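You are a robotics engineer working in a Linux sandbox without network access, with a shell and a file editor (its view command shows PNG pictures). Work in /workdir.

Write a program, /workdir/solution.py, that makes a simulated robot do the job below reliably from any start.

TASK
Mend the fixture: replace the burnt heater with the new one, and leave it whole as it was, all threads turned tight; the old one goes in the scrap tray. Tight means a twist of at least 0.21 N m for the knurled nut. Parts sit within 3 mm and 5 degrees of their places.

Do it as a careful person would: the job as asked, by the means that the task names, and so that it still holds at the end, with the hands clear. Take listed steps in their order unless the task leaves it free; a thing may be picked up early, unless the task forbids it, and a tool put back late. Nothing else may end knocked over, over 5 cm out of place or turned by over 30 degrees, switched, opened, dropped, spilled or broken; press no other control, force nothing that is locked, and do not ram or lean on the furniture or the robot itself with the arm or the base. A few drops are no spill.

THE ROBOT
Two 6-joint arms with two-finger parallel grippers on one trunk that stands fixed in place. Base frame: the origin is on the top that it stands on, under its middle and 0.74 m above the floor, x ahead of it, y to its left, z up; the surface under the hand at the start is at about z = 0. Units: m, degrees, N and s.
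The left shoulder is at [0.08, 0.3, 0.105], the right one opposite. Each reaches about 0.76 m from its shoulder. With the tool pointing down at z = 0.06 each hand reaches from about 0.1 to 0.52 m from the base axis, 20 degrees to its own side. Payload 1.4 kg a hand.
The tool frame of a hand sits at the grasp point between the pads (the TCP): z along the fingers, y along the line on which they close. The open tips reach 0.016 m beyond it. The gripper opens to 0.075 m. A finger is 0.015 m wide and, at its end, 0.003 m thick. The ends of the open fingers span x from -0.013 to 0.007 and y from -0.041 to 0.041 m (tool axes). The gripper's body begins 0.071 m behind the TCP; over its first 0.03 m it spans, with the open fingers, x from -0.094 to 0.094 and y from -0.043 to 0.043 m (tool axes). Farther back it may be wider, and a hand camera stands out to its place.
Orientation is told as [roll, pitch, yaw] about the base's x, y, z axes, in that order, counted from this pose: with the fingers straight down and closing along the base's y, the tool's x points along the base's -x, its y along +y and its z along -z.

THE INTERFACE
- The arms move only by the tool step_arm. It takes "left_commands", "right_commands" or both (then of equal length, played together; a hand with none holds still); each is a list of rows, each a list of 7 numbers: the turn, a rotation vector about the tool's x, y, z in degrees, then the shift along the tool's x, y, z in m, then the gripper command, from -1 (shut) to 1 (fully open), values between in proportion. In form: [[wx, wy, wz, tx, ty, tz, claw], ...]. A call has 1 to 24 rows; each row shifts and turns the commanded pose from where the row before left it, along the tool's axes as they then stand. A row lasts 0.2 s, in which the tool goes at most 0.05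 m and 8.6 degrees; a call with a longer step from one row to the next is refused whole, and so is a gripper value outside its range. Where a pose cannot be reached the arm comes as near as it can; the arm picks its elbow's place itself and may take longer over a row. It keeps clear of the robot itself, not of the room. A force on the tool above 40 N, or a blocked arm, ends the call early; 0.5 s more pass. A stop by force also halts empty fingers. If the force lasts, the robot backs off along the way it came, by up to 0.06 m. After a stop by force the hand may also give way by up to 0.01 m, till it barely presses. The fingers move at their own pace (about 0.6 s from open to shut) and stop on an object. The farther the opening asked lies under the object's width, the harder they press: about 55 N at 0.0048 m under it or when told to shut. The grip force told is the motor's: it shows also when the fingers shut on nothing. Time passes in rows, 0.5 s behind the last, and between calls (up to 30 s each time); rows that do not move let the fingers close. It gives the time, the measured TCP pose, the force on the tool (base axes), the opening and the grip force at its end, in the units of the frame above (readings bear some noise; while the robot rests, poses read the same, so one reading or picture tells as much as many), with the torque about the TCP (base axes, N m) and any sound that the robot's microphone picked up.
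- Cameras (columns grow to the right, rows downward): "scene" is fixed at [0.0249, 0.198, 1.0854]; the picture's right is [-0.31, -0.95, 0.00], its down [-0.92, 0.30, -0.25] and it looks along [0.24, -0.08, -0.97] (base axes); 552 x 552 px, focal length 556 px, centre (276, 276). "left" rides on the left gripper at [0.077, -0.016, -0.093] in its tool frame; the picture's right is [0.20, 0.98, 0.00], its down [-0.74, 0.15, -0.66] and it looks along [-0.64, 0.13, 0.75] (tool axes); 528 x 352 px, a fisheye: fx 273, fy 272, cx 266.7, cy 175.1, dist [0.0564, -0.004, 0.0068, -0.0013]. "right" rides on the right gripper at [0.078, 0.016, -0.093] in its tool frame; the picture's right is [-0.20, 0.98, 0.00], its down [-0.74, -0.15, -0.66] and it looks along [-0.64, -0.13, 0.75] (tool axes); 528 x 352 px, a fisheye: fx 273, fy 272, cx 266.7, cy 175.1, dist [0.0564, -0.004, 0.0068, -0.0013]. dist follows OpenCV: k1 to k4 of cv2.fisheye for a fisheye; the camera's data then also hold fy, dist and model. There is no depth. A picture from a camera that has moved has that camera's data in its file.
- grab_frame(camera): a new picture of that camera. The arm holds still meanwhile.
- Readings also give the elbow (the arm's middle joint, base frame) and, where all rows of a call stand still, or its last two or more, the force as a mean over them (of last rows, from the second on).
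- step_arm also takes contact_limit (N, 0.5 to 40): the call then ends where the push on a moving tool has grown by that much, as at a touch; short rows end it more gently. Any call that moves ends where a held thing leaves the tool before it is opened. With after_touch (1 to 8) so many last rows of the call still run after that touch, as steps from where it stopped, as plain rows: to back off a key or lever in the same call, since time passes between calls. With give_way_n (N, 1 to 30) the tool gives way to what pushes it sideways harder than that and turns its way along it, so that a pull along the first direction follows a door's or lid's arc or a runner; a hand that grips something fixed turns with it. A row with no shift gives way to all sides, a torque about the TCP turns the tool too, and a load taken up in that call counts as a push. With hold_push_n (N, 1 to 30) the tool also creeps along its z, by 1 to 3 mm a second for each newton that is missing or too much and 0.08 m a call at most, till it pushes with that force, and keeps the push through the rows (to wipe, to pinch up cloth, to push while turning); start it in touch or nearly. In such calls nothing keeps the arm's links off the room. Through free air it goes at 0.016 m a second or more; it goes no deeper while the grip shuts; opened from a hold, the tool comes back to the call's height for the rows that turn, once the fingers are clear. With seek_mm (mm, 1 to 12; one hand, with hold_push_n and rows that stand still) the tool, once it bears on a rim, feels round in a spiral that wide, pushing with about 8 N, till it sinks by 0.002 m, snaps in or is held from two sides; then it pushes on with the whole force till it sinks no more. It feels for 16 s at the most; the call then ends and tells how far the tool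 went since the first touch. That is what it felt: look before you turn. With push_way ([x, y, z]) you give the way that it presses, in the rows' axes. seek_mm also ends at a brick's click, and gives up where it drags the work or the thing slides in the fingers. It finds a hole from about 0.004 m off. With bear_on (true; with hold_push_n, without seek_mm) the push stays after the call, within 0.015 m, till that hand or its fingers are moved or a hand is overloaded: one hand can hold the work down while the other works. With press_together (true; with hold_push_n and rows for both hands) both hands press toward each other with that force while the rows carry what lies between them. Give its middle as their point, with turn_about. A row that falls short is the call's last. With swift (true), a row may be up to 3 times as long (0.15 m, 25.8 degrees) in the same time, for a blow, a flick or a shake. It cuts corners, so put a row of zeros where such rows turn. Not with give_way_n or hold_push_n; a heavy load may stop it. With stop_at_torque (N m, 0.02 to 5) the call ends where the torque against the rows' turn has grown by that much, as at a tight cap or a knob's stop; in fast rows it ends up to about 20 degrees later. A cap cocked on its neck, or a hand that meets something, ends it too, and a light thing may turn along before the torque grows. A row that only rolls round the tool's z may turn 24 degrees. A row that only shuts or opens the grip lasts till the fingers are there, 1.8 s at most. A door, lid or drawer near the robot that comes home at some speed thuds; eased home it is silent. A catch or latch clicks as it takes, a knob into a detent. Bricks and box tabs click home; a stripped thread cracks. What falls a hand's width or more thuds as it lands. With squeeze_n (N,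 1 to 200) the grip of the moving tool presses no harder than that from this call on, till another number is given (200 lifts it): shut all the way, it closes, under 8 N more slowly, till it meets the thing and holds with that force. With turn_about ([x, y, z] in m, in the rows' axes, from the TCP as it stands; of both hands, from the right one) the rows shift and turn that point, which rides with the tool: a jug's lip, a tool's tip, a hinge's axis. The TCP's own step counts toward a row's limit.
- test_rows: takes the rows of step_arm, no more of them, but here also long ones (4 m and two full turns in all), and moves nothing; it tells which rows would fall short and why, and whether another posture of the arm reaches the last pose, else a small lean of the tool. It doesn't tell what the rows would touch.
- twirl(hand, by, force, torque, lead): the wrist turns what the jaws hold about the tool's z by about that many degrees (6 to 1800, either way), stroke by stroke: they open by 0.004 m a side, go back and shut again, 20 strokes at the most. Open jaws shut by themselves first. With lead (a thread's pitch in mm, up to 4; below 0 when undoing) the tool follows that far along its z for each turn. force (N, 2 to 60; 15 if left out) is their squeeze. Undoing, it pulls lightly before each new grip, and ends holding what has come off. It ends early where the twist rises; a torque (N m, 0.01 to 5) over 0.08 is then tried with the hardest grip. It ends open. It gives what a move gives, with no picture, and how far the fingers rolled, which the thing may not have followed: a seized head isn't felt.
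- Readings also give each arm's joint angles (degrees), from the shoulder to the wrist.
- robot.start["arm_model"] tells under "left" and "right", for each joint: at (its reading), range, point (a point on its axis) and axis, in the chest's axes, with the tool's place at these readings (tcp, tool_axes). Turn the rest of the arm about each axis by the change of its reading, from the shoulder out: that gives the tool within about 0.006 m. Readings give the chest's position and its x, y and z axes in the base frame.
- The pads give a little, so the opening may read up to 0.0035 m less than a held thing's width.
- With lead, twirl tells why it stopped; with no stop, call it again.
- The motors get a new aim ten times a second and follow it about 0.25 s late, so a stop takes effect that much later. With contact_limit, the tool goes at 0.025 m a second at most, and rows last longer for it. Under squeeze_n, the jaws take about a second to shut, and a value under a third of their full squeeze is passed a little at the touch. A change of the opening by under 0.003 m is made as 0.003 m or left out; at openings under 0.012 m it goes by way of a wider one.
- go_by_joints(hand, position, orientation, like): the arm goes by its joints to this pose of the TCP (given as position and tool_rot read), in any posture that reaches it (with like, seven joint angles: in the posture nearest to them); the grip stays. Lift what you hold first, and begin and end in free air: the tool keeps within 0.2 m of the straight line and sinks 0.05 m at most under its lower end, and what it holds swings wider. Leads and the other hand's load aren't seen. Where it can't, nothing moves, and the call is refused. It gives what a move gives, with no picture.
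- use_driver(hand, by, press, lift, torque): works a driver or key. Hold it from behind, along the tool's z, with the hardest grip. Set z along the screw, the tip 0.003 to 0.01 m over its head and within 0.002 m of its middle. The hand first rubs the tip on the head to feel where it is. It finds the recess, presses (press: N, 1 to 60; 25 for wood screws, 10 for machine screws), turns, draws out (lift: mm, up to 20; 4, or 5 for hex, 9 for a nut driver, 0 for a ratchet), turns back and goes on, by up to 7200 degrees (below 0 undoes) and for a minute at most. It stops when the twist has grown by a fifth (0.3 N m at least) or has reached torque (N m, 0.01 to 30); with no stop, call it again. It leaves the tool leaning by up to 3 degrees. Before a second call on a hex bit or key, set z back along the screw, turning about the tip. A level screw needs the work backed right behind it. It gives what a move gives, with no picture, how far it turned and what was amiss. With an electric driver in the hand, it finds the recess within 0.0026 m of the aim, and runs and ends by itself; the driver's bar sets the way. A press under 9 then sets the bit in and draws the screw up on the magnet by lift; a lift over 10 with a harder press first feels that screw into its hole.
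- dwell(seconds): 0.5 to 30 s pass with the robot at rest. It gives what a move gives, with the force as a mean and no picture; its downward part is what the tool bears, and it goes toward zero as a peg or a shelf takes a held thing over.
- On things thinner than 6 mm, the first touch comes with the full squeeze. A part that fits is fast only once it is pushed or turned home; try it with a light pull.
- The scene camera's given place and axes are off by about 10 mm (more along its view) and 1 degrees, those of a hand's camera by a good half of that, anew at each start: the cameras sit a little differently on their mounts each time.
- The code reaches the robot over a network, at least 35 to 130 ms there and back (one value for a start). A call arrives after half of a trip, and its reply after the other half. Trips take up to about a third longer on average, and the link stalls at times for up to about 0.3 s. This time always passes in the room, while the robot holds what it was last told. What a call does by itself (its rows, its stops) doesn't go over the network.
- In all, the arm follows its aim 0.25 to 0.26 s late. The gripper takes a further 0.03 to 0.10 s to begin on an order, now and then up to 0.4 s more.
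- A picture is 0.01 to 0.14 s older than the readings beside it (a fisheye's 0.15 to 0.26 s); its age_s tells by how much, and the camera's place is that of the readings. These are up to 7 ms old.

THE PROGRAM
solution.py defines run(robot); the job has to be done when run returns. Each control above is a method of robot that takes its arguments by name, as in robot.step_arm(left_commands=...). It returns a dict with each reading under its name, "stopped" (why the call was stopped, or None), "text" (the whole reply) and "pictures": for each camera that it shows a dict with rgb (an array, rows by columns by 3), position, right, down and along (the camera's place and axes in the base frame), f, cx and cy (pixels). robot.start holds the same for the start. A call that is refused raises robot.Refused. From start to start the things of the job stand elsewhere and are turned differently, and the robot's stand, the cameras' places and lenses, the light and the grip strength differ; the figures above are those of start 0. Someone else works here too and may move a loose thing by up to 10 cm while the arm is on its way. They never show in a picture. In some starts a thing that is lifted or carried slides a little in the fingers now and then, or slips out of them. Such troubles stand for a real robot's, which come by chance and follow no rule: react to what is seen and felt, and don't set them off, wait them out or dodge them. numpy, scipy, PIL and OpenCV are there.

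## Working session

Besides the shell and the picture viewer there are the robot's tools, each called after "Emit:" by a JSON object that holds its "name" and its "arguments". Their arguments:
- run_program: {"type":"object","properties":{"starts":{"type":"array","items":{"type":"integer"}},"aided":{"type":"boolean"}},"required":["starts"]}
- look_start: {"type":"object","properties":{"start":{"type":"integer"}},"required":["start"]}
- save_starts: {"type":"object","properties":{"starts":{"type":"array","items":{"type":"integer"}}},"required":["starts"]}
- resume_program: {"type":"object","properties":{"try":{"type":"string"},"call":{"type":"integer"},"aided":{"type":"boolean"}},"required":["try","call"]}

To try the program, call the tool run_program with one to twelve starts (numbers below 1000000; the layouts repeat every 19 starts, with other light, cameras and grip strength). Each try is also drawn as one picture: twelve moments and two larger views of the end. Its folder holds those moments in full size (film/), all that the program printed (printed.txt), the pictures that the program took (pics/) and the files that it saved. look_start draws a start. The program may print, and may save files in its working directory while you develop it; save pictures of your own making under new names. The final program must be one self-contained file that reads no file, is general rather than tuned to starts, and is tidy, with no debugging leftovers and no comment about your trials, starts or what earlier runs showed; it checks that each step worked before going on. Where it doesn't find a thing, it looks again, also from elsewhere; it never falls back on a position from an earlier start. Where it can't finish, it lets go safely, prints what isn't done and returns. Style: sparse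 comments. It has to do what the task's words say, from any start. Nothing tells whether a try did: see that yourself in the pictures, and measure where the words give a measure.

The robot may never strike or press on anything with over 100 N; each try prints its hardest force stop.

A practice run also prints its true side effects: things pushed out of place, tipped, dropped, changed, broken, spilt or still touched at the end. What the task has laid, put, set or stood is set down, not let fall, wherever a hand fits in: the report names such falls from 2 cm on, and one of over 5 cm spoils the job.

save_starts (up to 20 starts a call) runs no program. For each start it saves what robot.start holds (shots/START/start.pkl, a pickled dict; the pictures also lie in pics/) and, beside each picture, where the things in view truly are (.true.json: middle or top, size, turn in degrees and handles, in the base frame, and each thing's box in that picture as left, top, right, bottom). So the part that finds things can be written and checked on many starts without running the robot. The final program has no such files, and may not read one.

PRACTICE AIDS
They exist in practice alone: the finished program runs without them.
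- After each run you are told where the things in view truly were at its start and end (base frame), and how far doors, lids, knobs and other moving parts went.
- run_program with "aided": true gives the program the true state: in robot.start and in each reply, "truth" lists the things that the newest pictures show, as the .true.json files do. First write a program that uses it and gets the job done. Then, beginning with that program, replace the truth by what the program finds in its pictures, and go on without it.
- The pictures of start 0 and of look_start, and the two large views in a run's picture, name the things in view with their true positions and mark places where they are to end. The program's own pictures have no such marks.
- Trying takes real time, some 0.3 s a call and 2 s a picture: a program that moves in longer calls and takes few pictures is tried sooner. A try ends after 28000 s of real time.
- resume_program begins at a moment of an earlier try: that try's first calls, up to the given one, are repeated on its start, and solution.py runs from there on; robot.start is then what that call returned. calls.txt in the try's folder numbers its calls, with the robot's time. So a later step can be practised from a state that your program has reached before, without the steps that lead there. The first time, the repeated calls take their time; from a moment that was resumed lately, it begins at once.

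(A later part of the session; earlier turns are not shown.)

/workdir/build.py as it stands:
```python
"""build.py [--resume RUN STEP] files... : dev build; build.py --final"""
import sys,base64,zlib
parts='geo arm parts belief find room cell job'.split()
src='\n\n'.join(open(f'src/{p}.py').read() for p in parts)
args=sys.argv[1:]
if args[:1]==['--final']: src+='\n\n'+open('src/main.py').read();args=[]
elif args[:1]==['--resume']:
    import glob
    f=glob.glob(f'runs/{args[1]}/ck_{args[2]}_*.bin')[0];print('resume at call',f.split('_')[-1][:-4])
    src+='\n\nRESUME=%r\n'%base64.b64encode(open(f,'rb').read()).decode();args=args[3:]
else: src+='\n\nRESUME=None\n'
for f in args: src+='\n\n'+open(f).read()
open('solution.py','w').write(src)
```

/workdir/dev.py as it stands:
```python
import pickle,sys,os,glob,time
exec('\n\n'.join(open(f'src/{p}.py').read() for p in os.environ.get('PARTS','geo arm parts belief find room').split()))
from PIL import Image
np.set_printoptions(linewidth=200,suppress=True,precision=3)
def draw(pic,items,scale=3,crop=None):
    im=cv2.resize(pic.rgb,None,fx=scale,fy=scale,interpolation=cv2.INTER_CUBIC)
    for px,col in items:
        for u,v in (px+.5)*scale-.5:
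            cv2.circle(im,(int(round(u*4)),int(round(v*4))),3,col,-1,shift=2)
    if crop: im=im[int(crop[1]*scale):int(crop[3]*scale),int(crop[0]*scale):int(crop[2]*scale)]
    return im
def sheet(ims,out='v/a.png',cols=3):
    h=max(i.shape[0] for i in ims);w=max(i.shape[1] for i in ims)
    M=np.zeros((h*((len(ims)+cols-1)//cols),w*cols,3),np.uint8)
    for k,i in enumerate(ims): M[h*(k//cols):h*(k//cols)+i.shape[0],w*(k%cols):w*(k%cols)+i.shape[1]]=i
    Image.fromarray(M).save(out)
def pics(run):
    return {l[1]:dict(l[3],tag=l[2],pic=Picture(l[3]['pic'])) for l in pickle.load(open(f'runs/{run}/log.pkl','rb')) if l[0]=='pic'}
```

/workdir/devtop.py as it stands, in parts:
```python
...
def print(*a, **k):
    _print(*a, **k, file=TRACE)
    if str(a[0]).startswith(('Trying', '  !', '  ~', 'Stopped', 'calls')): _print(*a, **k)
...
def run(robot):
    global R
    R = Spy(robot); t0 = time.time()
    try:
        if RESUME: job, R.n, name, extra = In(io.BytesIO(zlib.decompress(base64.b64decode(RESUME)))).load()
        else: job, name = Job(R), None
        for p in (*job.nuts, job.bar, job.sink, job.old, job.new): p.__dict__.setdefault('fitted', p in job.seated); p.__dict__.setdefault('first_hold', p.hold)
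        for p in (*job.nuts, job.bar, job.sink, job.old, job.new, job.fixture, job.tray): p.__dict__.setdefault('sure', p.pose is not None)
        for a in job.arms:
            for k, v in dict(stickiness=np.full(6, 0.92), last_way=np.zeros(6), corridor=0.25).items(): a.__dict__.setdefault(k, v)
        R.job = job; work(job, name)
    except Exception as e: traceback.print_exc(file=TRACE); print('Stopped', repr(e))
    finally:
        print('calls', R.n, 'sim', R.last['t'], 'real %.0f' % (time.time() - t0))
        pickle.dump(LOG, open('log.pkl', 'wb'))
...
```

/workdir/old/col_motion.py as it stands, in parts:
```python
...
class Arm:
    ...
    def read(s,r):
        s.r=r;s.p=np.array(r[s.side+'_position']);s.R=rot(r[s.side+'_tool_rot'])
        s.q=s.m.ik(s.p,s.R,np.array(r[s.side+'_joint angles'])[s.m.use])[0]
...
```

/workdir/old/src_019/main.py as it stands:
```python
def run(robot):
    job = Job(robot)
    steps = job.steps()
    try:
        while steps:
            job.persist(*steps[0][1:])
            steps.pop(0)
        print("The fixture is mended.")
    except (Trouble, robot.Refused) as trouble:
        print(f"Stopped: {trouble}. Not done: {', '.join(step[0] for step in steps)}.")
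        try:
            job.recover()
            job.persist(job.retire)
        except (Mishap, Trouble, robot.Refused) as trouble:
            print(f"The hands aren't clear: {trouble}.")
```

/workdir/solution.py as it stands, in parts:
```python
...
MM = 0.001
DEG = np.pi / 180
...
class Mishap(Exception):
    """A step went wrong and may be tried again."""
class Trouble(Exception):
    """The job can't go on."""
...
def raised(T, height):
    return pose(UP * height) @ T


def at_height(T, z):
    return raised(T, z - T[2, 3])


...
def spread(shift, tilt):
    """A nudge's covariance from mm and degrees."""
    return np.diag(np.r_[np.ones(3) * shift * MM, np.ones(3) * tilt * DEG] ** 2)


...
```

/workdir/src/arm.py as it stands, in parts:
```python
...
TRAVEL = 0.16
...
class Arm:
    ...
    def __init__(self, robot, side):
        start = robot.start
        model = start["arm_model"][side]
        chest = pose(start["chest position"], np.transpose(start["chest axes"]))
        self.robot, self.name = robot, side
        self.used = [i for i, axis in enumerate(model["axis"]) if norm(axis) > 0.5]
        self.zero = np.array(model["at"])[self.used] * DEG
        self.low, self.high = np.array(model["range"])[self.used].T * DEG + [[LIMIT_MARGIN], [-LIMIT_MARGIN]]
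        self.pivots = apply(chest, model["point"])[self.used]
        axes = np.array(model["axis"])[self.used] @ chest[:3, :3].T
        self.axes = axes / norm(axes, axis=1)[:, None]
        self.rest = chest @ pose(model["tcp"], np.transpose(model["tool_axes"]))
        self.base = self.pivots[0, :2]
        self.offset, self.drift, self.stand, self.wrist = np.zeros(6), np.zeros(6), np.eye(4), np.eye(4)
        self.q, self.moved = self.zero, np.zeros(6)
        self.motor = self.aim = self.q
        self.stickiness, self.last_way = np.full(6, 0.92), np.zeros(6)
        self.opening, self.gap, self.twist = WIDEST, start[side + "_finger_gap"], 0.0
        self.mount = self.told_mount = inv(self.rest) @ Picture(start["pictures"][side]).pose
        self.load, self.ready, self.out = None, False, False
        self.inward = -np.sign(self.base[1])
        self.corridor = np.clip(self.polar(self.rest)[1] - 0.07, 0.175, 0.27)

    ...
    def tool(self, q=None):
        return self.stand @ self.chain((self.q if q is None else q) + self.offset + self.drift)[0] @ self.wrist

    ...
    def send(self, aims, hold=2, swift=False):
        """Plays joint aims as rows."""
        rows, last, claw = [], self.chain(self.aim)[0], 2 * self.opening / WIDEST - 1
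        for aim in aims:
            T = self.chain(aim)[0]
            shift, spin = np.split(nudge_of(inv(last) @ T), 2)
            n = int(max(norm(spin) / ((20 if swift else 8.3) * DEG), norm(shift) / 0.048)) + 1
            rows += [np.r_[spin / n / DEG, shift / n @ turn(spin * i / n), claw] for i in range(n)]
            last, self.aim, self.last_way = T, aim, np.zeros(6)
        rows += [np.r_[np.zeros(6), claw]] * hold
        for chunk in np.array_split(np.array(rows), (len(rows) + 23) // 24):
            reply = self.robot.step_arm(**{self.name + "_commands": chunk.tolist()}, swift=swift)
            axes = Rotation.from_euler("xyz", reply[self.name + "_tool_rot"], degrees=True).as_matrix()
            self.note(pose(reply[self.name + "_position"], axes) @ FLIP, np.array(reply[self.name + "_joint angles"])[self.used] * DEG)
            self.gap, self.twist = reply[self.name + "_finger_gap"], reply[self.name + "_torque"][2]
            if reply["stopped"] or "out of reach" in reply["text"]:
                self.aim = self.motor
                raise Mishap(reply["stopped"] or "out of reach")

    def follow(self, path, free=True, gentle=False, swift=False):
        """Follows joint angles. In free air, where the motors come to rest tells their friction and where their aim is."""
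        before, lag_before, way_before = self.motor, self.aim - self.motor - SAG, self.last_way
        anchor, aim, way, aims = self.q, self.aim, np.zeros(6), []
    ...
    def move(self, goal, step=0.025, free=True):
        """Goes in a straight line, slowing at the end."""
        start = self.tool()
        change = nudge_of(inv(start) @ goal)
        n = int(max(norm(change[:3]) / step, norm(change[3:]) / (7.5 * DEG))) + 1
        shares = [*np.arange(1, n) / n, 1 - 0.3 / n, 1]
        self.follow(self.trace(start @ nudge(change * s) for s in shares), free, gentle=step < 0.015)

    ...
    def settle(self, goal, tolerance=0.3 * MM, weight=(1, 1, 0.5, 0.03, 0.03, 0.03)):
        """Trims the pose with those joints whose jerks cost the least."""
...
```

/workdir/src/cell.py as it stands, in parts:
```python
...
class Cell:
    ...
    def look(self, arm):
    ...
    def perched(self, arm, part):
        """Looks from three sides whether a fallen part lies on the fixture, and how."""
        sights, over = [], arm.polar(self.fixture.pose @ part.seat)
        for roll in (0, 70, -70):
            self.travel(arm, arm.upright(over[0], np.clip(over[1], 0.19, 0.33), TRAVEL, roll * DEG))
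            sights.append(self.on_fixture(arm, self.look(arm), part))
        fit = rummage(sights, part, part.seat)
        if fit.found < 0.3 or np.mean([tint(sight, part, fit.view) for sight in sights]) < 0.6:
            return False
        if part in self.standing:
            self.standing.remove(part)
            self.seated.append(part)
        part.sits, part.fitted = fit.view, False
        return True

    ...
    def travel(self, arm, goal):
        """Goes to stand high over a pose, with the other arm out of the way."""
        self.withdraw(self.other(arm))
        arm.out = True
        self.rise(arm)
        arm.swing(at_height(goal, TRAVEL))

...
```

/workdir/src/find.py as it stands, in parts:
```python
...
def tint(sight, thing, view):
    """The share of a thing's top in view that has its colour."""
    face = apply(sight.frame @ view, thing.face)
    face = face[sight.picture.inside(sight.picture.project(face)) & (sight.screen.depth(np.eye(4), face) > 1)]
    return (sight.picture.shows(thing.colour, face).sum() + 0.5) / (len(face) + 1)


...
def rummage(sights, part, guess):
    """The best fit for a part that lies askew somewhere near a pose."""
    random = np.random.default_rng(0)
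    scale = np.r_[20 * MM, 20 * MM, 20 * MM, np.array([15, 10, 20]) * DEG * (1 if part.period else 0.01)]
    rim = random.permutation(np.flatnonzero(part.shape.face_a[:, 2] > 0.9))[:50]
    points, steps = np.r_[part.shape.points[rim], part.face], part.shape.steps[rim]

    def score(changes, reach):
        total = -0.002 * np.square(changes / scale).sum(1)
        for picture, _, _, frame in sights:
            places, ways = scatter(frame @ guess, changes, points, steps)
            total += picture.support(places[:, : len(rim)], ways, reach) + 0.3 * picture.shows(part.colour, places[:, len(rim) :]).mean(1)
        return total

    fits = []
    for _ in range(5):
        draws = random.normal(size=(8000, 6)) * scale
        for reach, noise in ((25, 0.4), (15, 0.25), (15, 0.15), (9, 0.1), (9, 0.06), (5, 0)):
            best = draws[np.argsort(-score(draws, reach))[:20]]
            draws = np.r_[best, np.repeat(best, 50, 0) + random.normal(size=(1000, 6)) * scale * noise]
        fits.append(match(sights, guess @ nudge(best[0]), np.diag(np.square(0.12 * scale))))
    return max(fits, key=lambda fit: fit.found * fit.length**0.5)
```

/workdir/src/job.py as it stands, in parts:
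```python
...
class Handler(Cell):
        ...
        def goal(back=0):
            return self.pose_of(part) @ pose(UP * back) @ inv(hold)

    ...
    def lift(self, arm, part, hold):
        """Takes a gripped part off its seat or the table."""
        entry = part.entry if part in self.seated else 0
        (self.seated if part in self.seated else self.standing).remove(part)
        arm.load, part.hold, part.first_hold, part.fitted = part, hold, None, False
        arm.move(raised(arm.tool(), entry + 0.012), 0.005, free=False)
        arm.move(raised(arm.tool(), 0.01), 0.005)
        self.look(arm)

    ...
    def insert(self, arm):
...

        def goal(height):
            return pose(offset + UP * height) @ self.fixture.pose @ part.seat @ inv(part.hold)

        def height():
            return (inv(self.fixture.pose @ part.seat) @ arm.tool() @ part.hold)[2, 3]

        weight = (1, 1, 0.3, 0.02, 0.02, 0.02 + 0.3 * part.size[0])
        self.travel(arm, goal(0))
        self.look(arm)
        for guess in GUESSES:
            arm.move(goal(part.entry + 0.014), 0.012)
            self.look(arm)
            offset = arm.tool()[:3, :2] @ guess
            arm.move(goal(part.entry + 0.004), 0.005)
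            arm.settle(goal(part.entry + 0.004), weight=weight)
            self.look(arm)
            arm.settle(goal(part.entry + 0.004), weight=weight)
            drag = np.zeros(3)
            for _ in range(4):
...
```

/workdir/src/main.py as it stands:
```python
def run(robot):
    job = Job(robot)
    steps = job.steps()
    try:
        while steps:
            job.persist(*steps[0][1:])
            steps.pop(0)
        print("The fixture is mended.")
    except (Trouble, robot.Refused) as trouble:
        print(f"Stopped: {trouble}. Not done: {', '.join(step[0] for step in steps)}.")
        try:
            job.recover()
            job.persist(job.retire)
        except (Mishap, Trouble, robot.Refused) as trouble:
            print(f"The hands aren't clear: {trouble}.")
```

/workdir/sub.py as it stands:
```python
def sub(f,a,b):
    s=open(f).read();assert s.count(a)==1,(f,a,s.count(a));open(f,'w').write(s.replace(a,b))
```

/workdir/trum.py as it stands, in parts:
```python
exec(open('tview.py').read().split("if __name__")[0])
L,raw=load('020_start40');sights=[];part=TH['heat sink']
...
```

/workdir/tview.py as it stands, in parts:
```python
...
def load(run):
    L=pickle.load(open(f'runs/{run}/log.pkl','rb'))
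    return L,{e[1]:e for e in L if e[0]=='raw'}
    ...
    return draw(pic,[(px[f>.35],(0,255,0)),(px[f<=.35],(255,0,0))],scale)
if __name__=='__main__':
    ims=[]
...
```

Emit:
{"name": "resume_program", "arguments": {"try": "017_start40", "call": 504, "aided": true}}

```text
start 40: the program ran to its end; ended at 1312 s after 251 calls; force stops 0; side effects: none; picture: runs/024_start40/film.png
truly, at the start (base frame, m): new heater middle [0.132, -0.037, 0.014], turned 103.0 degrees; sample heat sink middle [0.3, 0.1, 0.059], turned -90.0 degrees; load bar middle [0.3, 0.1, 0.079], turned -90.0 degrees; knurled nut middle [0.3, 0.18, 0.097], turned -90.0 degrees; knurled nut middle [0.3, 0.02, 0.097], turned -90.0 degrees; mend scrap top [0.35, -0.155, 0.004], turned -90.0 degrees; fixture leaflet middle [0.511, 0.162, 0.133], turned -84.0 degrees; wipe carton middle [0.565, -0.34, 0.055], turned -94.0 degrees; scrap tray middle [0.35, -0.155, 0.014], turned -90.0 degrees; solder spool middle [0.59, 0.59, 0.02], turned -70.0 degrees
truly, at the end (base frame, m): sample heat sink middle [0.3, 0.1, 0.06], turned -90.0 degrees; load bar middle [0.232, 0.1, 0.013], turned -91.0 degrees; knurled nut middle [0.267, 0.389, 0.012], turned -50.0 degrees; knurled nut middle [0.277, 0.312, 0.012], turned -50.0 degrees; burnt heater middle [0.352, -0.155, 0.018], turned -90.0 degrees; mend scrap top [0.35, -0.155, 0.004], turned -90.0 degrees; scrap tray middle [0.35, -0.155, 0.014], turned -90.0 degrees; fixture leaflet middle [0.521, 0.164, 0.133], turned -83.0 degrees; wipe carton middle [0.565, -0.34, 0.055], turned -94.0 degrees
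0 dropped at [-1.  -0.2 25.9] [([0.301, 0.1, 0.079], -90.0, 0)]
  ! PERCHED 537 load bar True 0.44 [-0.3 -1.5 -2.3 -0.6  0.3 -0.2] [([0.301, 0.1, 0.079], -90.0, 0)]
1 dropped at [ 1.4  0.3 27. ] [([0.3, 0.1, 0.079], -90.0, 0)]
  ! PERCHED 574 load bar True 0.52 [-0.4 -0.2 -1.5  0.3  0.3 -0.1] [([0.3, 0.1, 0.079], -90.0, 0)]
2 dropped at [-2.1  1.6 26.4] [([0.299, 0.096, 0.102], -90.0, 0)]
   found on the table [295.9 103.1   0. ]
3 dropped at [-1.4 -2.  27.2] [([0.404, 0.114, 0.006], -85.0, 0)]
  ! PERCHED 619 load bar True 0.66 [  13.7 -103.9  -72.9    0.9    0.     4.8] [([0.404, 0.114, 0.006], -85.0, 0)]
4 dropped at [ 2.2 -0.1 25.6] [([0.299, 0.1, 0.079], -90.0, 0)]
  ! PERCHED 658 load bar True 0.45 [ 0.4  0.2 -3.  -0.9  0.3  0. ] [([0.299, 0.1, 0.079], -90.0, 0)]
5 dropped at [-1.4  3.2 26.9] [([0.232, 0.1, 0.013], -91.0, 90)]
  ! PERCHED 696 load bar False 0.18 [ 0.4  0.2 -3.  -0.9  0.3  0. ] [([0.232, 0.1, 0.013], -91.0, 90)]
Stopped Trouble("can't find the load bar")
calls 755 sim 1311.3 real 302
```

```bash
cd /workdir && python3 build.py --resume 017_start40 9 devtop.py exp6.py
```

```text
resume at call 539
```

Emit:
{"name": "resume_program", "arguments": {"try": "017_start40", "call": 539, "aided": true}}

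```text
start 40: the program ran to its end; ended at 1175 s after 164 calls; force stops 8, the hardest at 42 N; side effects: mend bar is still touched; picture: runs/025_start40/film.png
truly, at the start (base frame, m): new heater middle [0.132, -0.037, 0.014], turned 103.0 degrees; sample heat sink middle [0.3, 0.1, 0.059], turned -90.0 degrees; load bar middle [0.3, 0.1, 0.079], turned -90.0 degrees; knurled nut middle [0.3, 0.18, 0.097], turned -90.0 degrees; knurled nut middle [0.3, 0.02, 0.097], turned -90.0 degrees; mend scrap top [0.35, -0.155, 0.004], turned -90.0 degrees; fixture leaflet middle [0.511, 0.162, 0.133], turned -84.0 degrees; wipe carton middle [0.565, -0.34, 0.055], turned -94.0 degrees; scrap tray middle [0.35, -0.155, 0.014], turned -90.0 degrees; solder spool middle [0.59, 0.59, 0.02], turned -70.0 degrees
truly, at the end (base frame, m): sample heat sink middle [0.301, 0.1, 0.06], turned -90.0 degrees; load bar middle [0.3, 0.099, 0.079], turned -90.0 degrees; knurled nut middle [0.107, -0.16, 0.013], turned 94.0 degrees; burnt heater middle [0.352, -0.155, 0.018], turned -90.0 degrees; mend scrap top [0.35, -0.155, 0.004], turned -90.0 degrees; scrap tray middle [0.35, -0.155, 0.014], turned -90.0 degrees; fixture leaflet middle [0.511, 0.162, 0.133], turned -84.0 degrees; wipe carton middle [0.565, -0.34, 0.055], turned -94.0 degrees
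 the force on the tool passed its limit at 42 N (the readings are from after the stop); the commanded pose is now the measured one []
Trying again: stopped in row 4 (left hand): the force on the tool passed its limit at 42 N (the readings are from after the stop); the commanded pose is now the measured one
  ! 633 step_arm stopped in row 10 (left hand): the force on the tool passed its limit at 40 N (the readings are from after the stop); the commanded pose is now the measured one []
Trying again: stopped in row 10 (left hand): the force on the tool passed its limit at 40 N (the readings are from after the stop); the commanded pose is now the measured one
  ! 647 step_arm stopped in row 4 (left hand): the force on the tool passed its limit at 41 N (the readings are from after the stop); the commanded pose is now the measured one []
Trying again: stopped in row 4 (left hand): the force on the tool passed its limit at 41 N (the readings are from after the stop); the commanded pose is now the measured one
  ! 661 step_arm stopped in row 4 (left hand): the force on the tool passed its limit at 41 N (the readings are from after the stop); the commanded pose is now the measured one []
Trying again: stopped in row 4 (left hand): the force on the tool passed its limit at 41 N (the readings are from after the stop); the commanded pose is now the measured one
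  ! 675 step_arm stopped in row 4 (left hand): the force on the tool passed its limit at 40 N (the readings are from after the stop); the commanded pose is now the measured one []
Trying again: stopped in row 4 (left hand): the force on the tool passed its limit at 40 N (the readings are from after the stop); the commanded pose is now the measured one
  ! 689 step_arm stopped in row 4 (left hand): the force on the tool passed its limit at 41 N (the readings are from after the stop); the commanded pose is now the measured one []
Trying again: stopped in row 4 (left hand): the force on the tool passed its limit at 41 N (the readings are from after the stop); the commanded pose is now the measured one
  ! 703 step_arm stopped in row 4 (left hand): the force on the tool passed its limit at 41 N (the readings are from after the stop); the commanded pose is now the measured one []
Trying again: stopped in row 4 (left hand): the force on the tool passed its limit at 41 N (the readings are from after the stop); the commanded pose is now the measured one
Stopped Trouble('too many mishaps')
calls 703 sim 1175.3 real 176
```

```bash
cd /workdir && head -12 runs/025_start40/printed.txt | cut -c1-200; grep -B22 -m1 "force on the tool" runs/025_start40/trace.txt | cut -c1-200; python3 - <<'EOF'
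exec(open('tview.py').read().split("if __name__")[0])
L,raw=load('025_start40');k=sorted(raw)
e=[e for e in L if e[0]=='rummage'][-1];i=k.index(e[1])
ks=k[i-3:i+3];print(ks)
sheet([cv2.resize(raw[c][3]['rgb'][:300,60:470],None,fx=1.5,fy=1.5) for c in ks],cols=3)
EOF
```

```text
0 dropped at [ 0.5  0.2 13.9] [([0.267, 0.389, 0.012], -50.0, 0), ([0.3, 0.02, 0.104], -4.0, 0)]
   found on the table [269.9 311.8   0. ]
1 dropped at [ 0.  -0.2 17.3] [([0.267, 0.389, 0.012], -50.0, 0), ([0.3, 0.02, 0.104], -5.0, 0)]
   found on the table [269.9 311.8   0. ]
  ~ 585 heard: thud
2 dropped at [-2.1  0.4 14.5] [([0.267, 0.389, 0.012], -50.0, 0), ([0.098, -0.12, 0.014], -115.0, 79)]
  ! PERCHED 595 nut True 0.38 [ 18.6  35.8 -54.5  -0.    0.   -0.1] [([0.107, -0.16, 0.013], 94.0, 65)]
  ! 607 step_arm stopped in row 4 (left hand): the force on the tool passed its limit at 40 N (the readings are from after the stop); the commanded pose is now the measured one []
Trying again: stopped in row 4 (left hand): the force on the tool passed its limit at 40 N (the readings are from after the stop); the commanded pose is now the measured one
  ! 621 step_arm stopped in row 4 (left hand): the force on the tool passed its limit at 42 N (the readings are from after the stop); the commanded pose is now the measured one []
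Trying again: stopped in row 4 (left hand): the force on the tool passed its limit at 42 N (the readings are from after the stop); the commanded pose is now the measured one
  ! 633 step_arm stopped in row 10 (left hand): the force on the tool passed its limit at 40 N (the readings are from after the stop); the commanded pose is now the measured one []
    552 contact move err [ 0.1 -0.  -0.9] [ 0.  -0.1 -0. ] z 32.1
    554 hold 0.42 0.43/59 [-0.3 -0.  20.7] slid [ 0.3 -0.  -0.3] [ 0.   0.1 -0. ]
    554 l fixture seen 0.64/257 d [-0.3 -0.  -0.3] [-0.   0.1 -0.1] at [210.8  22.4  40.4] v 0.9
    557 hold 0.40 0.40/58 [-0.2  0.1 20.7] slid [ 0.1  0.1 -0. ] [-0.   0.1 -0. ]
    557 l fixture seen 0.65/433 d [ 0.9 -1.2  0.4] [-0.2 -0.   0. ] at [-80.5   0.2 160.9] v 0.8
    562 settled in 4 [-0.7  0.5 -1.8] [ 0.1  0.3 -0.1]
    568 hold 0.20 0.44/55 [-0.7 -0.2 26.4] slid [-0.4 -0.2  5.7] [0.1 0.1 0. ]
    568 l fixture seen 0.63/426 d [-0.2 -0.2 -0.2] [-0.  0.  0.] at [-79.5   0.4 159.9] v 0.8
    573 settled in 4 [ 0.6 -1.3  1.5] [-0.3 -0.3  0.3]
    579 hold 0.03 0.48/53 [-0.8 -0.1 35.1] slid [-0.6 -0.1 14.4] [-0.   0.2 -0. ]
    579 l fixture seen 0.62/418 d [ 0.3 -0.7  0.4] [-0.1  0.   0.1] at [-81.2   0.4 158.9] v 0.8
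    584 settled in 4 [-0.4  0.2 -1.2] [ 0.1  0.1 -0.1]
  ~ 585 heard: thud
    591 l fixture seen 0.64/504 d [ 0.  -0.1 -0.7] [ 0.1 -0.   0.3] at [-54.1  21.2 157.4] v 0.7
    593 l fixture seen 0.64/493 d [-0.1 -0.7  0.3] [-0.3  0.1 -0.2] at [-49.6  23.7 160.7] v 0.8
    595 l fixture seen 0.74/201 d [ 1.2  0.5 -0.4] [ 0.2 -0.2  0.2] at [-53.5  24.  160.2] v 0.8
  ! PERCHED 595 nut True 0.38 [ 18.6  35.8 -54.5  -0.    0.   -0.1] [([0.107, -0.16, 0.013], 94.0, 65)]
595 1028s UNSCREW left
    597 l fixture seen 0.61/512 d [-0.1 -0.1  0.1] [-0.   0.   0.1] at [-42.   11.4 161.4] v 0.7
    599 l fixture seen 0.62/700 d [0.1 0.6 0.9] [-0. -0. -0.] at [-37.   16.6 102.1] v 0.6
    604 settled in 4 [ 0.7  9.6 17.2] [ 1.6 -1.5  0.2]
    606 l fixture NOT SEEN 0.12/658 d [0. 0. 0.] [0. 0. 0.] at [-29.9  12.1  94.1] v 1.3
  ! 607 step_arm stopped in row 4 (left hand): the force on the tool passed its limit at 40 N (the readings are from after the stop); the commanded pose is now the measured one []
[586, 591, 593, 595, 597, 599]
```

View /workdir/v/a.png

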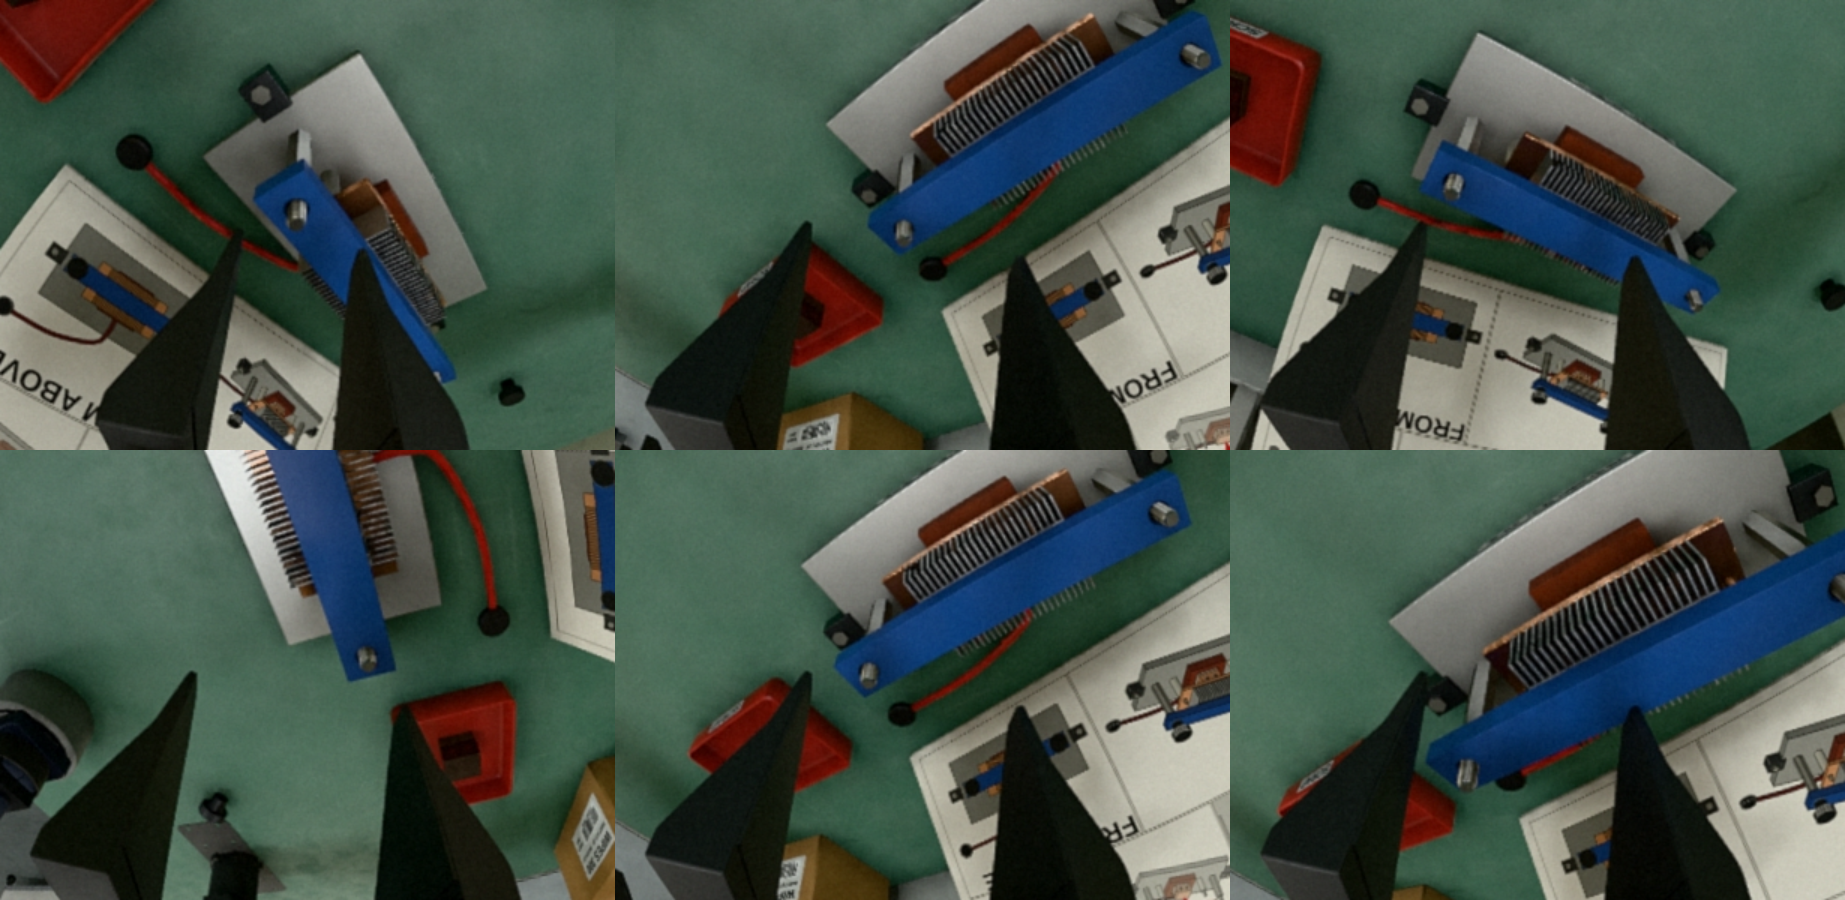

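```bash
cd /workdir && cat > /tmp/e5.py <<'EOF'
from sub import sub
sub('src/find.py','''    scale = np.r_[20 * MM, 20 * MM, 20 * MM, np.array([15, 10, 20]) * DEG * (1 if part.period else 0.01)]
''','''    scale = np.sqrt(np.diag(spread((20, 20, 12), (15, 10, 20)) if part.period else spread((1.5, 1.5, 8), 0.2)))
''')
sub('src/find.py','''np.diag(np.square(0.12 * scale))))''','''np.diag(np.square(0.15 * scale))))''')
sub('src/cell.py','''        if fit.found < 0.3 or np.mean([tint(sight, part, fit.view) for sight in sights]) < 0.6:
            return False
''','''        clear = fit.view[2, 3] > part.seat[2, 3] - 0.012 and fit.view[2, 2] > 0.8
        if not clear or fit.found < 0.3 or fit.length < 50 or np.mean([tint(sight, part, fit.view) for sight in sights]) < 0.6:
            return False
''')
sub('src/arm.py','''                self.aim = self.motor
                raise Mishap(''','''                self.aim = self.motor
                self.knocks += "force" in (reply["stopped"] or "")
                if self.knocks > 3:
                    self.knocks = 0
                    raise Trouble(f"the {self.name} hand keeps meeting something")
                raise Mishap(''')
sub('src/arm.py','''self.load, self.ready, self.out = None, False, False''','''self.load, self.ready, self.out, self.knocks = None, False, False, 0''')
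sub('src/job.py','''        arm.move(raised(arm.tool(), entry + 0.012), 0.005, free=False)
        arm.move(raised(arm.tool(), 0.01), 0.005)
''','''        start = arm.tool()
        arm.move(raised(start, entry + 0.012), 0.005, free=False)
        arm.move(raised(start, entry + 0.02), 0.005)
''')
sub('src/job.py','''        self.travel(arm, goal(0))
        self.look(arm)
        for guess''','''        self.travel(arm, goal(0))
        self.look(arm)
        arm.settle(at_height(goal(0), TRAVEL), MM, weight)
        for guess''')
sub('devtop.py',"corridor=0.25)","corridor=0.25, knocks=0)")
EOF
PYTHONPATH=. python3 /tmp/e5.py && python3 build.py devtop.py && cp solution.py old/dev026.py
```

```text
(no output)
```

Emit:
{"name": "run_program", "arguments": {"starts": [65,67,68,69,70,71,72,73,74,75,76,77], "aided": true}}

```text
start 65: the program ran to its end; ended at 1166 s after 654 calls; force stops 0; side effects: none; picture: runs/026_start65/film.png
truly, at the start (base frame, m): new heater middle [0.363, -0.48, 0.014], turned 65.0 degrees; sample heat sink middle [0.35, -0.2, 0.059], turned -90.0 degrees; load bar middle [0.35, -0.2, 0.079], turned -90.0 degrees; knurled nut middle [0.35, -0.12, 0.097], turned -90.0 degrees; knurled nut middle [0.35, -0.28, 0.097], turned -90.0 degrees; burnt heater middle [0.35, -0.2, 0.032], turned -90.0 degrees; mend scrap top [0.228, -0.352, 0.004], turned -172.0 degrees; scrap tray middle [0.228, -0.352, 0.014], turned -172.0 degrees; solder spool middle [0.64, 0.29, 0.02], turned -70.0 degrees; fixture leaflet middle [0.54, -0.052, 0.133], turned -78.0 degrees; wipe carton middle [0.615, -0.64, 0.055], turned -94.0 degrees
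truly, at the end (base frame, m): new heater middle [0.35, -0.2, 0.032], turned 90.0 degrees; sample heat sink middle [0.35, -0.2, 0.06], turned -91.0 degrees; load bar middle [0.35, -0.2, 0.079], turned -90.0 degrees; knurled nut middle [0.35, -0.12, 0.097], turned -22.0 degrees; knurled nut middle [0.35, -0.28, 0.097], turned 24.0 degrees; burnt heater middle [0.224, -0.351, 0.018], turned -172.0 degrees; mend scrap top [0.228, -0.352, 0.004], turned -172.0 degrees; scrap tray middle [0.228, -0.352, 0.014], turned -172.0 degrees; solder spool middle [0.64, 0.29, 0.02], turned -70.0 degrees; fixture leaflet middle [0.54, -0.052, 0.133], turned -78.0 degrees
calls 654 sim 1165.4 real 976

start 67: the program ran to its end; ended at 1268 s after 733 calls; force stops 0; side effects: none; picture: runs/026_start67/film.png
truly, at the start (base frame, m): new heater middle [0.24, -0.108, 0.014], turned -178.0 degrees; sample heat sink middle [0.35, 0.05, 0.059], turned -90.0 degrees; load bar middle [0.35, 0.05, 0.079], turned -90.0 degrees; knurled nut middle [0.35, 0.13, 0.097], turned -90.0 degrees; knurled nut middle [0.35, -0.03, 0.097], turned -90.0 degrees; mend scrap top [0.34, -0.157, 0.004], turned -180.0 degrees; scrap tray middle [0.34, -0.157, 0.014], turned -180.0 degrees; fixture leaflet middle [0.588, 0.202, 0.133], turned -83.0 degrees; wipe carton middle [0.615, -0.39, 0.055], turned -94.0 degrees
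truly, at the end (base frame, m): sample heat sink middle [0.35, 0.05, 0.06], turned -90.0 degrees; load bar middle [0.35, 0.05, 0.079], turned -90.0 degrees; knurled nut middle [0.35, 0.13, 0.097], turned -21.0 degrees; knurled nut middle [0.35, -0.03, 0.097], turned 18.0 degrees; burnt heater middle [0.338, -0.156, 0.018], turned -180.0 degrees; mend scrap top [0.34, -0.157, 0.004], turned -180.0 degrees; scrap tray middle [0.34, -0.157, 0.014], turned -180.0 degrees; fixture leaflet middle [0.588, 0.202, 0.133], turned -83.0 degrees; wipe carton middle [0.615, -0.39, 0.055], turned -94.0 degrees
calls 733 sim 1267.6 real 1055

start 68: the program ran to its end; ended at 1184 s after 673 calls; force stops 0; side effects: none; picture: runs/026_start68/film.png
truly, at the start (base frame, m): new heater middle [0.277, -0.011, 0.014], turned -149.0 degrees; sample heat sink middle [0.35, 0.15, 0.059], turned -90.0 degrees; load bar middle [0.35, 0.15, 0.079], turned -90.0 degrees; knurled nut middle [0.35, 0.23, 0.097], turned -90.0 degrees; knurled nut middle [0.35, 0.07, 0.097], turned -90.0 degrees; mend scrap top [0.255, -0.16, 0.004], turned -8.0 degrees; fixture leaflet middle [0.571, 0.287, 0.133], turned -88.0 degrees; wipe carton middle [0.615, -0.29, 0.055], turned -94.0 degrees; scrap tray middle [0.255, -0.16, 0.014], turned -8.0 degrees; solder spool middle [0.64, 0.64, 0.02], turned -70.0 degrees
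truly, at the end (base frame, m): sample heat sink middle [0.35, 0.15, 0.06], turned -90.0 degrees; load bar middle [0.35, 0.151, 0.079], turned -90.0 degrees; knurled nut middle [0.35, 0.23, 0.097], turned -25.0 degrees; knurled nut middle [0.35, 0.07, 0.097], turned 19.0 degrees; burnt heater middle [0.251, -0.161, 0.018], turned 172.0 degrees; mend scrap top [0.255, -0.16, 0.004], turned -8.0 degrees; scrap tray middle [0.255, -0.16, 0.014], turned -8.0 degrees; fixture leaflet middle [0.571, 0.287, 0.133], turned -88.0 degrees; wipe carton middle [0.615, -0.29, 0.055], turned -94.0 degrees
calls 673 sim 1184.4 real 994

start 69: the program ran to its end; ended at 1291 s after 732 calls; force stops 0; side effects: none; picture: runs/026_start69/film.png
truly, at the start (base frame, m): new heater middle [0.108, -0.047, 0.014], turned 0.0 degrees; sample heat sink middle [0.35, 0.05, 0.059], turned -90.0 degrees; load bar middle [0.35, 0.05, 0.079], turned -90.0 degrees; knurled nut middle [0.35, 0.13, 0.097], turned -90.0 degrees; knurled nut middle [0.35, -0.03, 0.097], turned -90.0 degrees; mend scrap top [0.4, -0.205, 0.004], turned -90.0 degrees; scrap tray middle [0.4, -0.205, 0.014], turned -90.0 degrees; fixture leaflet middle [0.582, 0.155, 0.133], turned -92.0 degrees; wipe carton middle [0.615, -0.39, 0.055], turned -94.0 degrees; solder spool middle [0.64, 0.54, 0.02], turned -70.0 degrees
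truly, at the end (base frame, m): new heater middle [0.35, 0.051, 0.032], turned 90.0 degrees; sample heat sink middle [0.35, 0.049, 0.06], turned -90.0 degrees; load bar middle [0.35, 0.05, 0.079], turned -90.0 degrees; knurled nut middle [0.35, 0.13, 0.097], turned -19.0 degrees; knurled nut middle [0.35, -0.03, 0.097], turned 18.0 degrees; burnt heater middle [0.398, -0.204, 0.018], turned -180.0 degrees; mend scrap top [0.4, -0.205, 0.004], turned -90.0 degrees; scrap tray middle [0.4, -0.205, 0.014], turned -90.0 degrees; fixture leaflet middle [0.582, 0.155, 0.133], turned -92.0 degrees; wipe carton middle [0.615, -0.39, 0.055], turned -94.0 degrees
calls 732 sim 1290.5 real 1052

start 70: the program ran to its end; ended at 1579 s after 918 calls; force stops 0; side effects: none; picture: runs/026_start70/film.png
truly, at the start (base frame, m): new heater middle [0.259, -0.414, 0.014], turned 122.0 degrees; sample heat sink middle [0.3, -0.25, 0.059], turned -90.0 degrees; load bar middle [0.3, -0.25, 0.079], turned -90.0 degrees; knurled nut middle [0.3, -0.17, 0.097], turned -90.0 degrees; knurled nut middle [0.3, -0.33, 0.097], turned -90.0 degrees; burnt heater middle [0.3, -0.25, 0.032], turned -90.0 degrees; mend scrap top [0.35, -0.505, 0.004], turned -90.0 degrees; solder spool middle [0.59, 0.24, 0.02], turned -70.0 degrees; scrap tray middle [0.35, -0.505, 0.014], turned -90.0 degrees; fixture leaflet middle [0.514, -0.098, 0.133], turned -81.0 degrees
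truly, at the end (base frame, m): new heater middle [0.3, -0.25, 0.032], turned -180.0 degrees; sample heat sink middle [0.3, -0.251, 0.06], turned -90.0 degrees; load bar middle [0.299, -0.251, 0.079], turned -90.0 degrees; knurled nut middle [0.3, -0.17, 0.097], turned -27.0 degrees; knurled nut middle [0.3, -0.33, 0.097], turned 27.0 degrees; burnt heater middle [0.349, -0.504, 0.018], turned -90.0 degrees; mend scrap top [0.35, -0.505, 0.004], turned -90.0 degrees; scrap tray middle [0.35, -0.505, 0.014], turned -90.0 degrees; solder spool middle [0.59, 0.24, 0.02], turned -70.0 degrees; fixture leaflet middle [0.514, -0.098, 0.133], turned -81.0 degrees
Trying again: the new heater wasn't where expected
Trying again: the load bar doesn't go in
Trying again: the load bar doesn't go in
calls 918 sim 1578.8 real 1329

start 71: the program ran to its end; ended at 1255 s after 726 calls; force stops 0; side effects: none; picture: runs/026_start71/film.png
truly, at the start (base frame, m): new heater middle [0.343, -0.027, 0.014], turned 21.0 degrees; sample heat sink middle [0.35, 0.15, 0.059], turned -90.0 degrees; load bar middle [0.35, 0.15, 0.079], turned -90.0 degrees; knurled nut middle [0.35, 0.23, 0.097], turned -90.0 degrees; knurled nut middle [0.35, 0.07, 0.097], turned -90.0 degrees; mend scrap top [0.182, -0.108, 0.004], turned -157.0 degrees; wipe carton middle [0.615, -0.29, 0.055], turned -94.0 degrees; fixture leaflet middle [0.582, 0.138, 0.133], turned -87.0 degrees; scrap tray middle [0.182, -0.108, 0.014], turned -157.0 degrees; solder spool middle [0.64, 0.64, 0.02], turned -70.0 degrees
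truly, at the end (base frame, m): sample heat sink middle [0.35, 0.15, 0.06], turned -90.0 degrees; load bar middle [0.351, 0.15, 0.079], turned -90.0 degrees; knurled nut middle [0.35, 0.23, 0.097], turned -21.0 degrees; knurled nut middle [0.35, 0.07, 0.097], turned 26.0 degrees; burnt heater middle [0.179, -0.11, 0.018], turned -157.0 degrees; mend scrap top [0.182, -0.108, 0.004], turned -157.0 degrees; scrap tray middle [0.182, -0.108, 0.014], turned -157.0 degrees; fixture leaflet middle [0.582, 0.138, 0.133], turned -87.0 degrees; wipe carton middle [0.615, -0.29, 0.055], turned -94.0 degrees
  ! at [('heat sink', [0.2399, 0.4871, 0.153])]
  ! 422 step_arm stopped in row 5 (left hand): the held thing left the tool; the commanded pose is now the measured one []
Trying again: stopped in row 5 (left hand): the held thing left the tool; the commanded pose is now the measured one
  ! truth [('sample heat sink', [0.243, 0.508, 0.014], 21.0, 0)]
calls 726 sim 1255.5 real 1047

start 72: the program ran to its end; ended at 1253 s after 710 calls; force stops 0; side effects: none; picture: runs/026_start72/film.png
truly, at the start (base frame, m): new heater middle [0.168, -0.108, 0.014], turned -178.0 degrees; sample heat sink middle [0.35, 0.05, 0.059], turned -90.0 degrees; load bar middle [0.35, 0.05, 0.079], turned -90.0 degrees; knurled nut middle [0.35, 0.13, 0.097], turned -90.0 degrees; knurled nut middle [0.35, -0.03, 0.097], turned -90.0 degrees; mend scrap top [0.342, -0.158, 0.004], turned 102.0 degrees; fixture leaflet middle [0.554, 0.187, 0.133], turned -79.0 degrees; scrap tray middle [0.342, -0.158, 0.014], turned 102.0 degrees; wipe carton middle [0.615, -0.39, 0.055], turned -94.0 degrees; solder spool middle [0.64, 0.54, 0.02], turned -70.0 degrees
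truly, at the end (base frame, m): new heater middle [0.349, 0.05, 0.032], turned -90.0 degrees; sample heat sink middle [0.35, 0.05, 0.06], turned -90.0 degrees; load bar middle [0.35, 0.051, 0.079], turned -90.0 degrees; knurled nut middle [0.35, 0.13, 0.097], turned -36.0 degrees; knurled nut middle [0.35, -0.03, 0.097], turned 25.0 degrees; burnt heater middle [0.343, -0.16, 0.018], turned 103.0 degrees; mend scrap top [0.342, -0.158, 0.004], turned 102.0 degrees; scrap tray middle [0.342, -0.158, 0.014], turned 102.0 degrees; fixture leaflet middle [0.554, 0.187, 0.133], turned -79.0 degrees; wipe carton middle [0.615, -0.39, 0.055], turned -94.0 degrees
calls 710 sim 1252.5 real 1019

start 73: the program ran to its end; ended at 1172 s after 665 calls; force stops 0; side effects: none; picture: runs/026_start73/film.png
truly, at the start (base frame, m): new heater middle [0.267, -0.476, 0.014], turned 145.0 degrees; sample heat sink middle [0.35, -0.25, 0.059], turned -90.0 degrees; load bar middle [0.35, -0.25, 0.079], turned -90.0 degrees; knurled nut middle [0.35, -0.17, 0.097], turned -90.0 degrees; knurled nut middle [0.35, -0.33, 0.097], turned -90.0 degrees; mend scrap top [0.4, -0.505, 0.004], turned -90.0 degrees; scrap tray middle [0.4, -0.505, 0.014], turned -90.0 degrees; fixture leaflet middle [0.562, -0.106, 0.133], turned -78.0 degrees; solder spool middle [0.64, 0.24, 0.02], turned -70.0 degrees
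truly, at the end (base frame, m): new heater middle [0.35, -0.25, 0.032], turned 180.0 degrees; sample heat sink middle [0.351, -0.25, 0.06], turned -90.0 degrees; load bar middle [0.35, -0.25, 0.079], turned -90.0 degrees; knurled nut middle [0.35, -0.17, 0.097], turned -23.0 degrees; knurled nut middle [0.35, -0.33, 0.097], turned -18.0 degrees; burnt heater middle [0.402, -0.503, 0.018], turned -89.0 degrees; mend scrap top [0.4, -0.505, 0.004], turned -90.0 degrees; solder spool middle [0.64, 0.24, 0.02], turned -70.0 degrees; scrap tray middle [0.4, -0.505, 0.014], turned -90.0 degrees; fixture leaflet middle [0.562, -0.106, 0.133], turned -78.0 degrees
  ! at [('load bar', [0.3464, -0.2529, 0.1299])]
  ! 204 step_arm stopped in row 6 (right hand): the held thing left the tool; the commanded pose is now the measured one []
Trying again: stopped in row 6 (right hand): the held thing left the tool; the commanded pose is now the measured one
  ! truth [('load bar', [0.351, -0.25, 0.079], -90.0, 0)]
  ! PERCHED 213 load bar True 0.61 [ 0.2 -0.3  0.8 -1.7  0.2  0. ] [([0.351, -0.25, 0.079], -90.0, 0)]
calls 665 sim 1171.8 real 971

start 74: the program ran to its end; ended at 1155 s after 639 calls; force stops 0; side effects: none; picture: runs/026_start74/film.png
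truly, at the start (base frame, m): new heater middle [0.162, -0.497, 0.014], turned -44.0 degrees; sample heat sink middle [0.35, -0.2, 0.059], turned -90.0 degrees; load bar middle [0.35, -0.2, 0.079], turned -90.0 degrees; knurled nut middle [0.35, -0.12, 0.097], turned -90.0 degrees; knurled nut middle [0.35, -0.28, 0.097], turned -90.0 degrees; burnt heater middle [0.35, -0.2, 0.032], turned -90.0 degrees; mend scrap top [0.325, -0.473, 0.004], turned 91.0 degrees; scrap tray middle [0.325, -0.473, 0.014], turned 91.0 degrees; fixture leaflet middle [0.571, -0.14, 0.133], turned -79.0 degrees; solder spool middle [0.64, 0.29, 0.02], turned -70.0 degrees; wipe carton middle [0.615, -0.64, 0.055], turned -94.0 degrees
truly, at the end (base frame, m): new heater middle [0.35, -0.2, 0.032], turned 0.0 degrees; sample heat sink middle [0.349, -0.2, 0.06], turned -90.0 degrees; load bar middle [0.35, -0.201, 0.079], turned -90.0 degrees; knurled nut middle [0.35, -0.12, 0.097], turned -22.0 degrees; knurled nut middle [0.35, -0.28, 0.097], turned 19.0 degrees; burnt heater middle [0.323, -0.472, 0.018], turned -89.0 degrees; mend scrap top [0.325, -0.473, 0.004], turned 91.0 degrees; scrap tray middle [0.325, -0.473, 0.014], turned 91.0 degrees; solder spool middle [0.64, 0.29, 0.02], turned -70.0 degrees; fixture leaflet middle [0.571, -0.14, 0.133], turned -79.0 degrees
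calls 639 sim 1155.3 real 961

start 75: the program ran to its end; ended at 1171 s after 639 calls; force stops 0; side effects: none; picture: runs/026_start75/film.png
truly, at the start (base frame, m): new heater middle [0.402, -0.381, 0.014], turned -102.0 degrees; sample heat sink middle [0.318, -0.035, 0.059], turned -45.0 degrees; load bar middle [0.318, -0.035, 0.079], turned -45.0 degrees; knurled nut middle [0.262, 0.021, 0.097], turned -45.0 degrees; knurled nut middle [0.375, -0.092, 0.097], turned -45.0 degrees; burnt heater middle [0.318, -0.035, 0.032], turned -45.0 degrees; mend scrap top [0.406, -0.211, 0.004], turned 90.0 degrees; scrap tray middle [0.406, -0.211, 0.014], turned 90.0 degrees; fixture leaflet middle [0.479, 0.142, 0.133], turned -43.0 degrees; solder spool middle [0.177, 0.516, 0.02], turned -25.0 degrees; wipe carton middle [0.817, -0.159, 0.055], turned -49.0 degrees
truly, at the end (base frame, m): new heater middle [0.318, -0.036, 0.032], turned -45.0 degrees; sample heat sink middle [0.318, -0.035, 0.06], turned -44.0 degrees; load bar middle [0.318, -0.036, 0.079], turned -45.0 degrees; knurled nut middle [0.262, 0.021, 0.097], turned 23.0 degrees; knurled nut middle [0.375, -0.092, 0.097], turned 76.0 degrees; burnt heater middle [0.406, -0.212, 0.018], turned -89.0 degrees; mend scrap top [0.406, -0.211, 0.004], turned 90.0 degrees; scrap tray middle [0.406, -0.211, 0.014], turned 90.0 degrees; fixture leaflet middle [0.479, 0.142, 0.133], turned -43.0 degrees; solder spool middle [0.177, 0.516, 0.02], turned -25.0 degrees
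Trying again: the new heater wasn't where expected
calls 639 sim 1170.6 real 985

start 76: the program ran to its end; ended at 1277 s after 693 calls; force stops 0; side effects: none; picture: runs/026_start76/film.png
truly, at the start (base frame, m): new heater middle [0.244, -0.161, 0.014], turned -27.0 degrees; sample heat sink middle [0.35, 0.15, 0.059], turned -90.0 degrees; load bar middle [0.35, 0.15, 0.079], turned -90.0 degrees; knurled nut middle [0.35, 0.23, 0.097], turned -90.0 degrees; knurled nut middle [0.35, 0.07, 0.097], turned -90.0 degrees; mend scrap top [0.214, -0.025, 0.004], turned 80.0 degrees; fixture leaflet middle [0.57, 0.286, 0.133], turned -94.0 degrees; wipe carton middle [0.615, -0.29, 0.055], turned -94.0 degrees; scrap tray middle [0.214, -0.025, 0.014], turned 80.0 degrees; solder spool middle [0.64, 0.64, 0.02], turned -70.0 degrees
truly, at the end (base frame, m): sample heat sink middle [0.35, 0.15, 0.06], turned -90.0 degrees; load bar middle [0.35, 0.151, 0.079], turned -90.0 degrees; knurled nut middle [0.35, 0.23, 0.097], turned -20.0 degrees; knurled nut middle [0.35, 0.07, 0.097], turned 22.0 degrees; burnt heater middle [0.214, -0.023, 0.018], turned -100.0 degrees; mend scrap top [0.214, -0.025, 0.004], turned 80.0 degrees; fixture leaflet middle [0.57, 0.286, 0.133], turned -94.0 degrees; scrap tray middle [0.214, -0.025, 0.014], turned 80.0 degrees; wipe carton middle [0.615, -0.29, 0.055], turned -94.0 degrees
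Trying again: the nut wasn't where expected
calls 693 sim 1276.6 real 1041

start 77: the program ran to its end; ended at 1367 s after 777 calls; force stops 0; side effects: none; picture: runs/026_start77/film.png
truly, at the start (base frame, m): new heater middle [0.2, 0.065, 0.014], turned -98.0 degrees; sample heat sink middle [0.35, 0.15, 0.059], turned -90.0 degrees; load bar middle [0.35, 0.15, 0.079], turned -90.0 degrees; knurled nut middle [0.35, 0.23, 0.097], turned -90.0 degrees; knurled nut middle [0.35, 0.07, 0.097], turned -90.0 degrees; mend scrap top [0.222, -0.133, 0.004], turned -82.0 degrees; fixture leaflet middle [0.595, 0.189, 0.133], turned -88.0 degrees; wipe carton middle [0.615, -0.29, 0.055], turned -94.0 degrees; scrap tray middle [0.222, -0.133, 0.014], turned -82.0 degrees; solder spool middle [0.64, 0.64, 0.02], turned -70.0 degrees
truly, at the end (base frame, m): sample heat sink middle [0.35, 0.15, 0.06], turned -90.0 degrees; load bar middle [0.35, 0.151, 0.079], turned -90.0 degrees; knurled nut middle [0.35, 0.23, 0.097], turned 4.0 degrees; knurled nut middle [0.35, 0.07, 0.097], turned 27.0 degrees; burnt heater middle [0.217, -0.134, 0.018], turned 98.0 degrees; mend scrap top [0.222, -0.133, 0.004], turned -82.0 degrees; scrap tray middle [0.222, -0.133, 0.014], turned -82.0 degrees; fixture leaflet middle [0.595, 0.189, 0.133], turned -88.0 degrees; wipe carton middle [0.615, -0.29, 0.055], turned -94.0 degrees
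Trying again: the nut wasn't where expected
Trying again: the nut wasn't where expected
Trying again: the nut wasn't where expected
Trying again: the nut wasn't where expected
Trying again: the nut wasn't where expected
Trying again: the nut wasn't where expected
Trying again: the nut wasn't where expected
calls 777 sim 1366.7 real 1116
```

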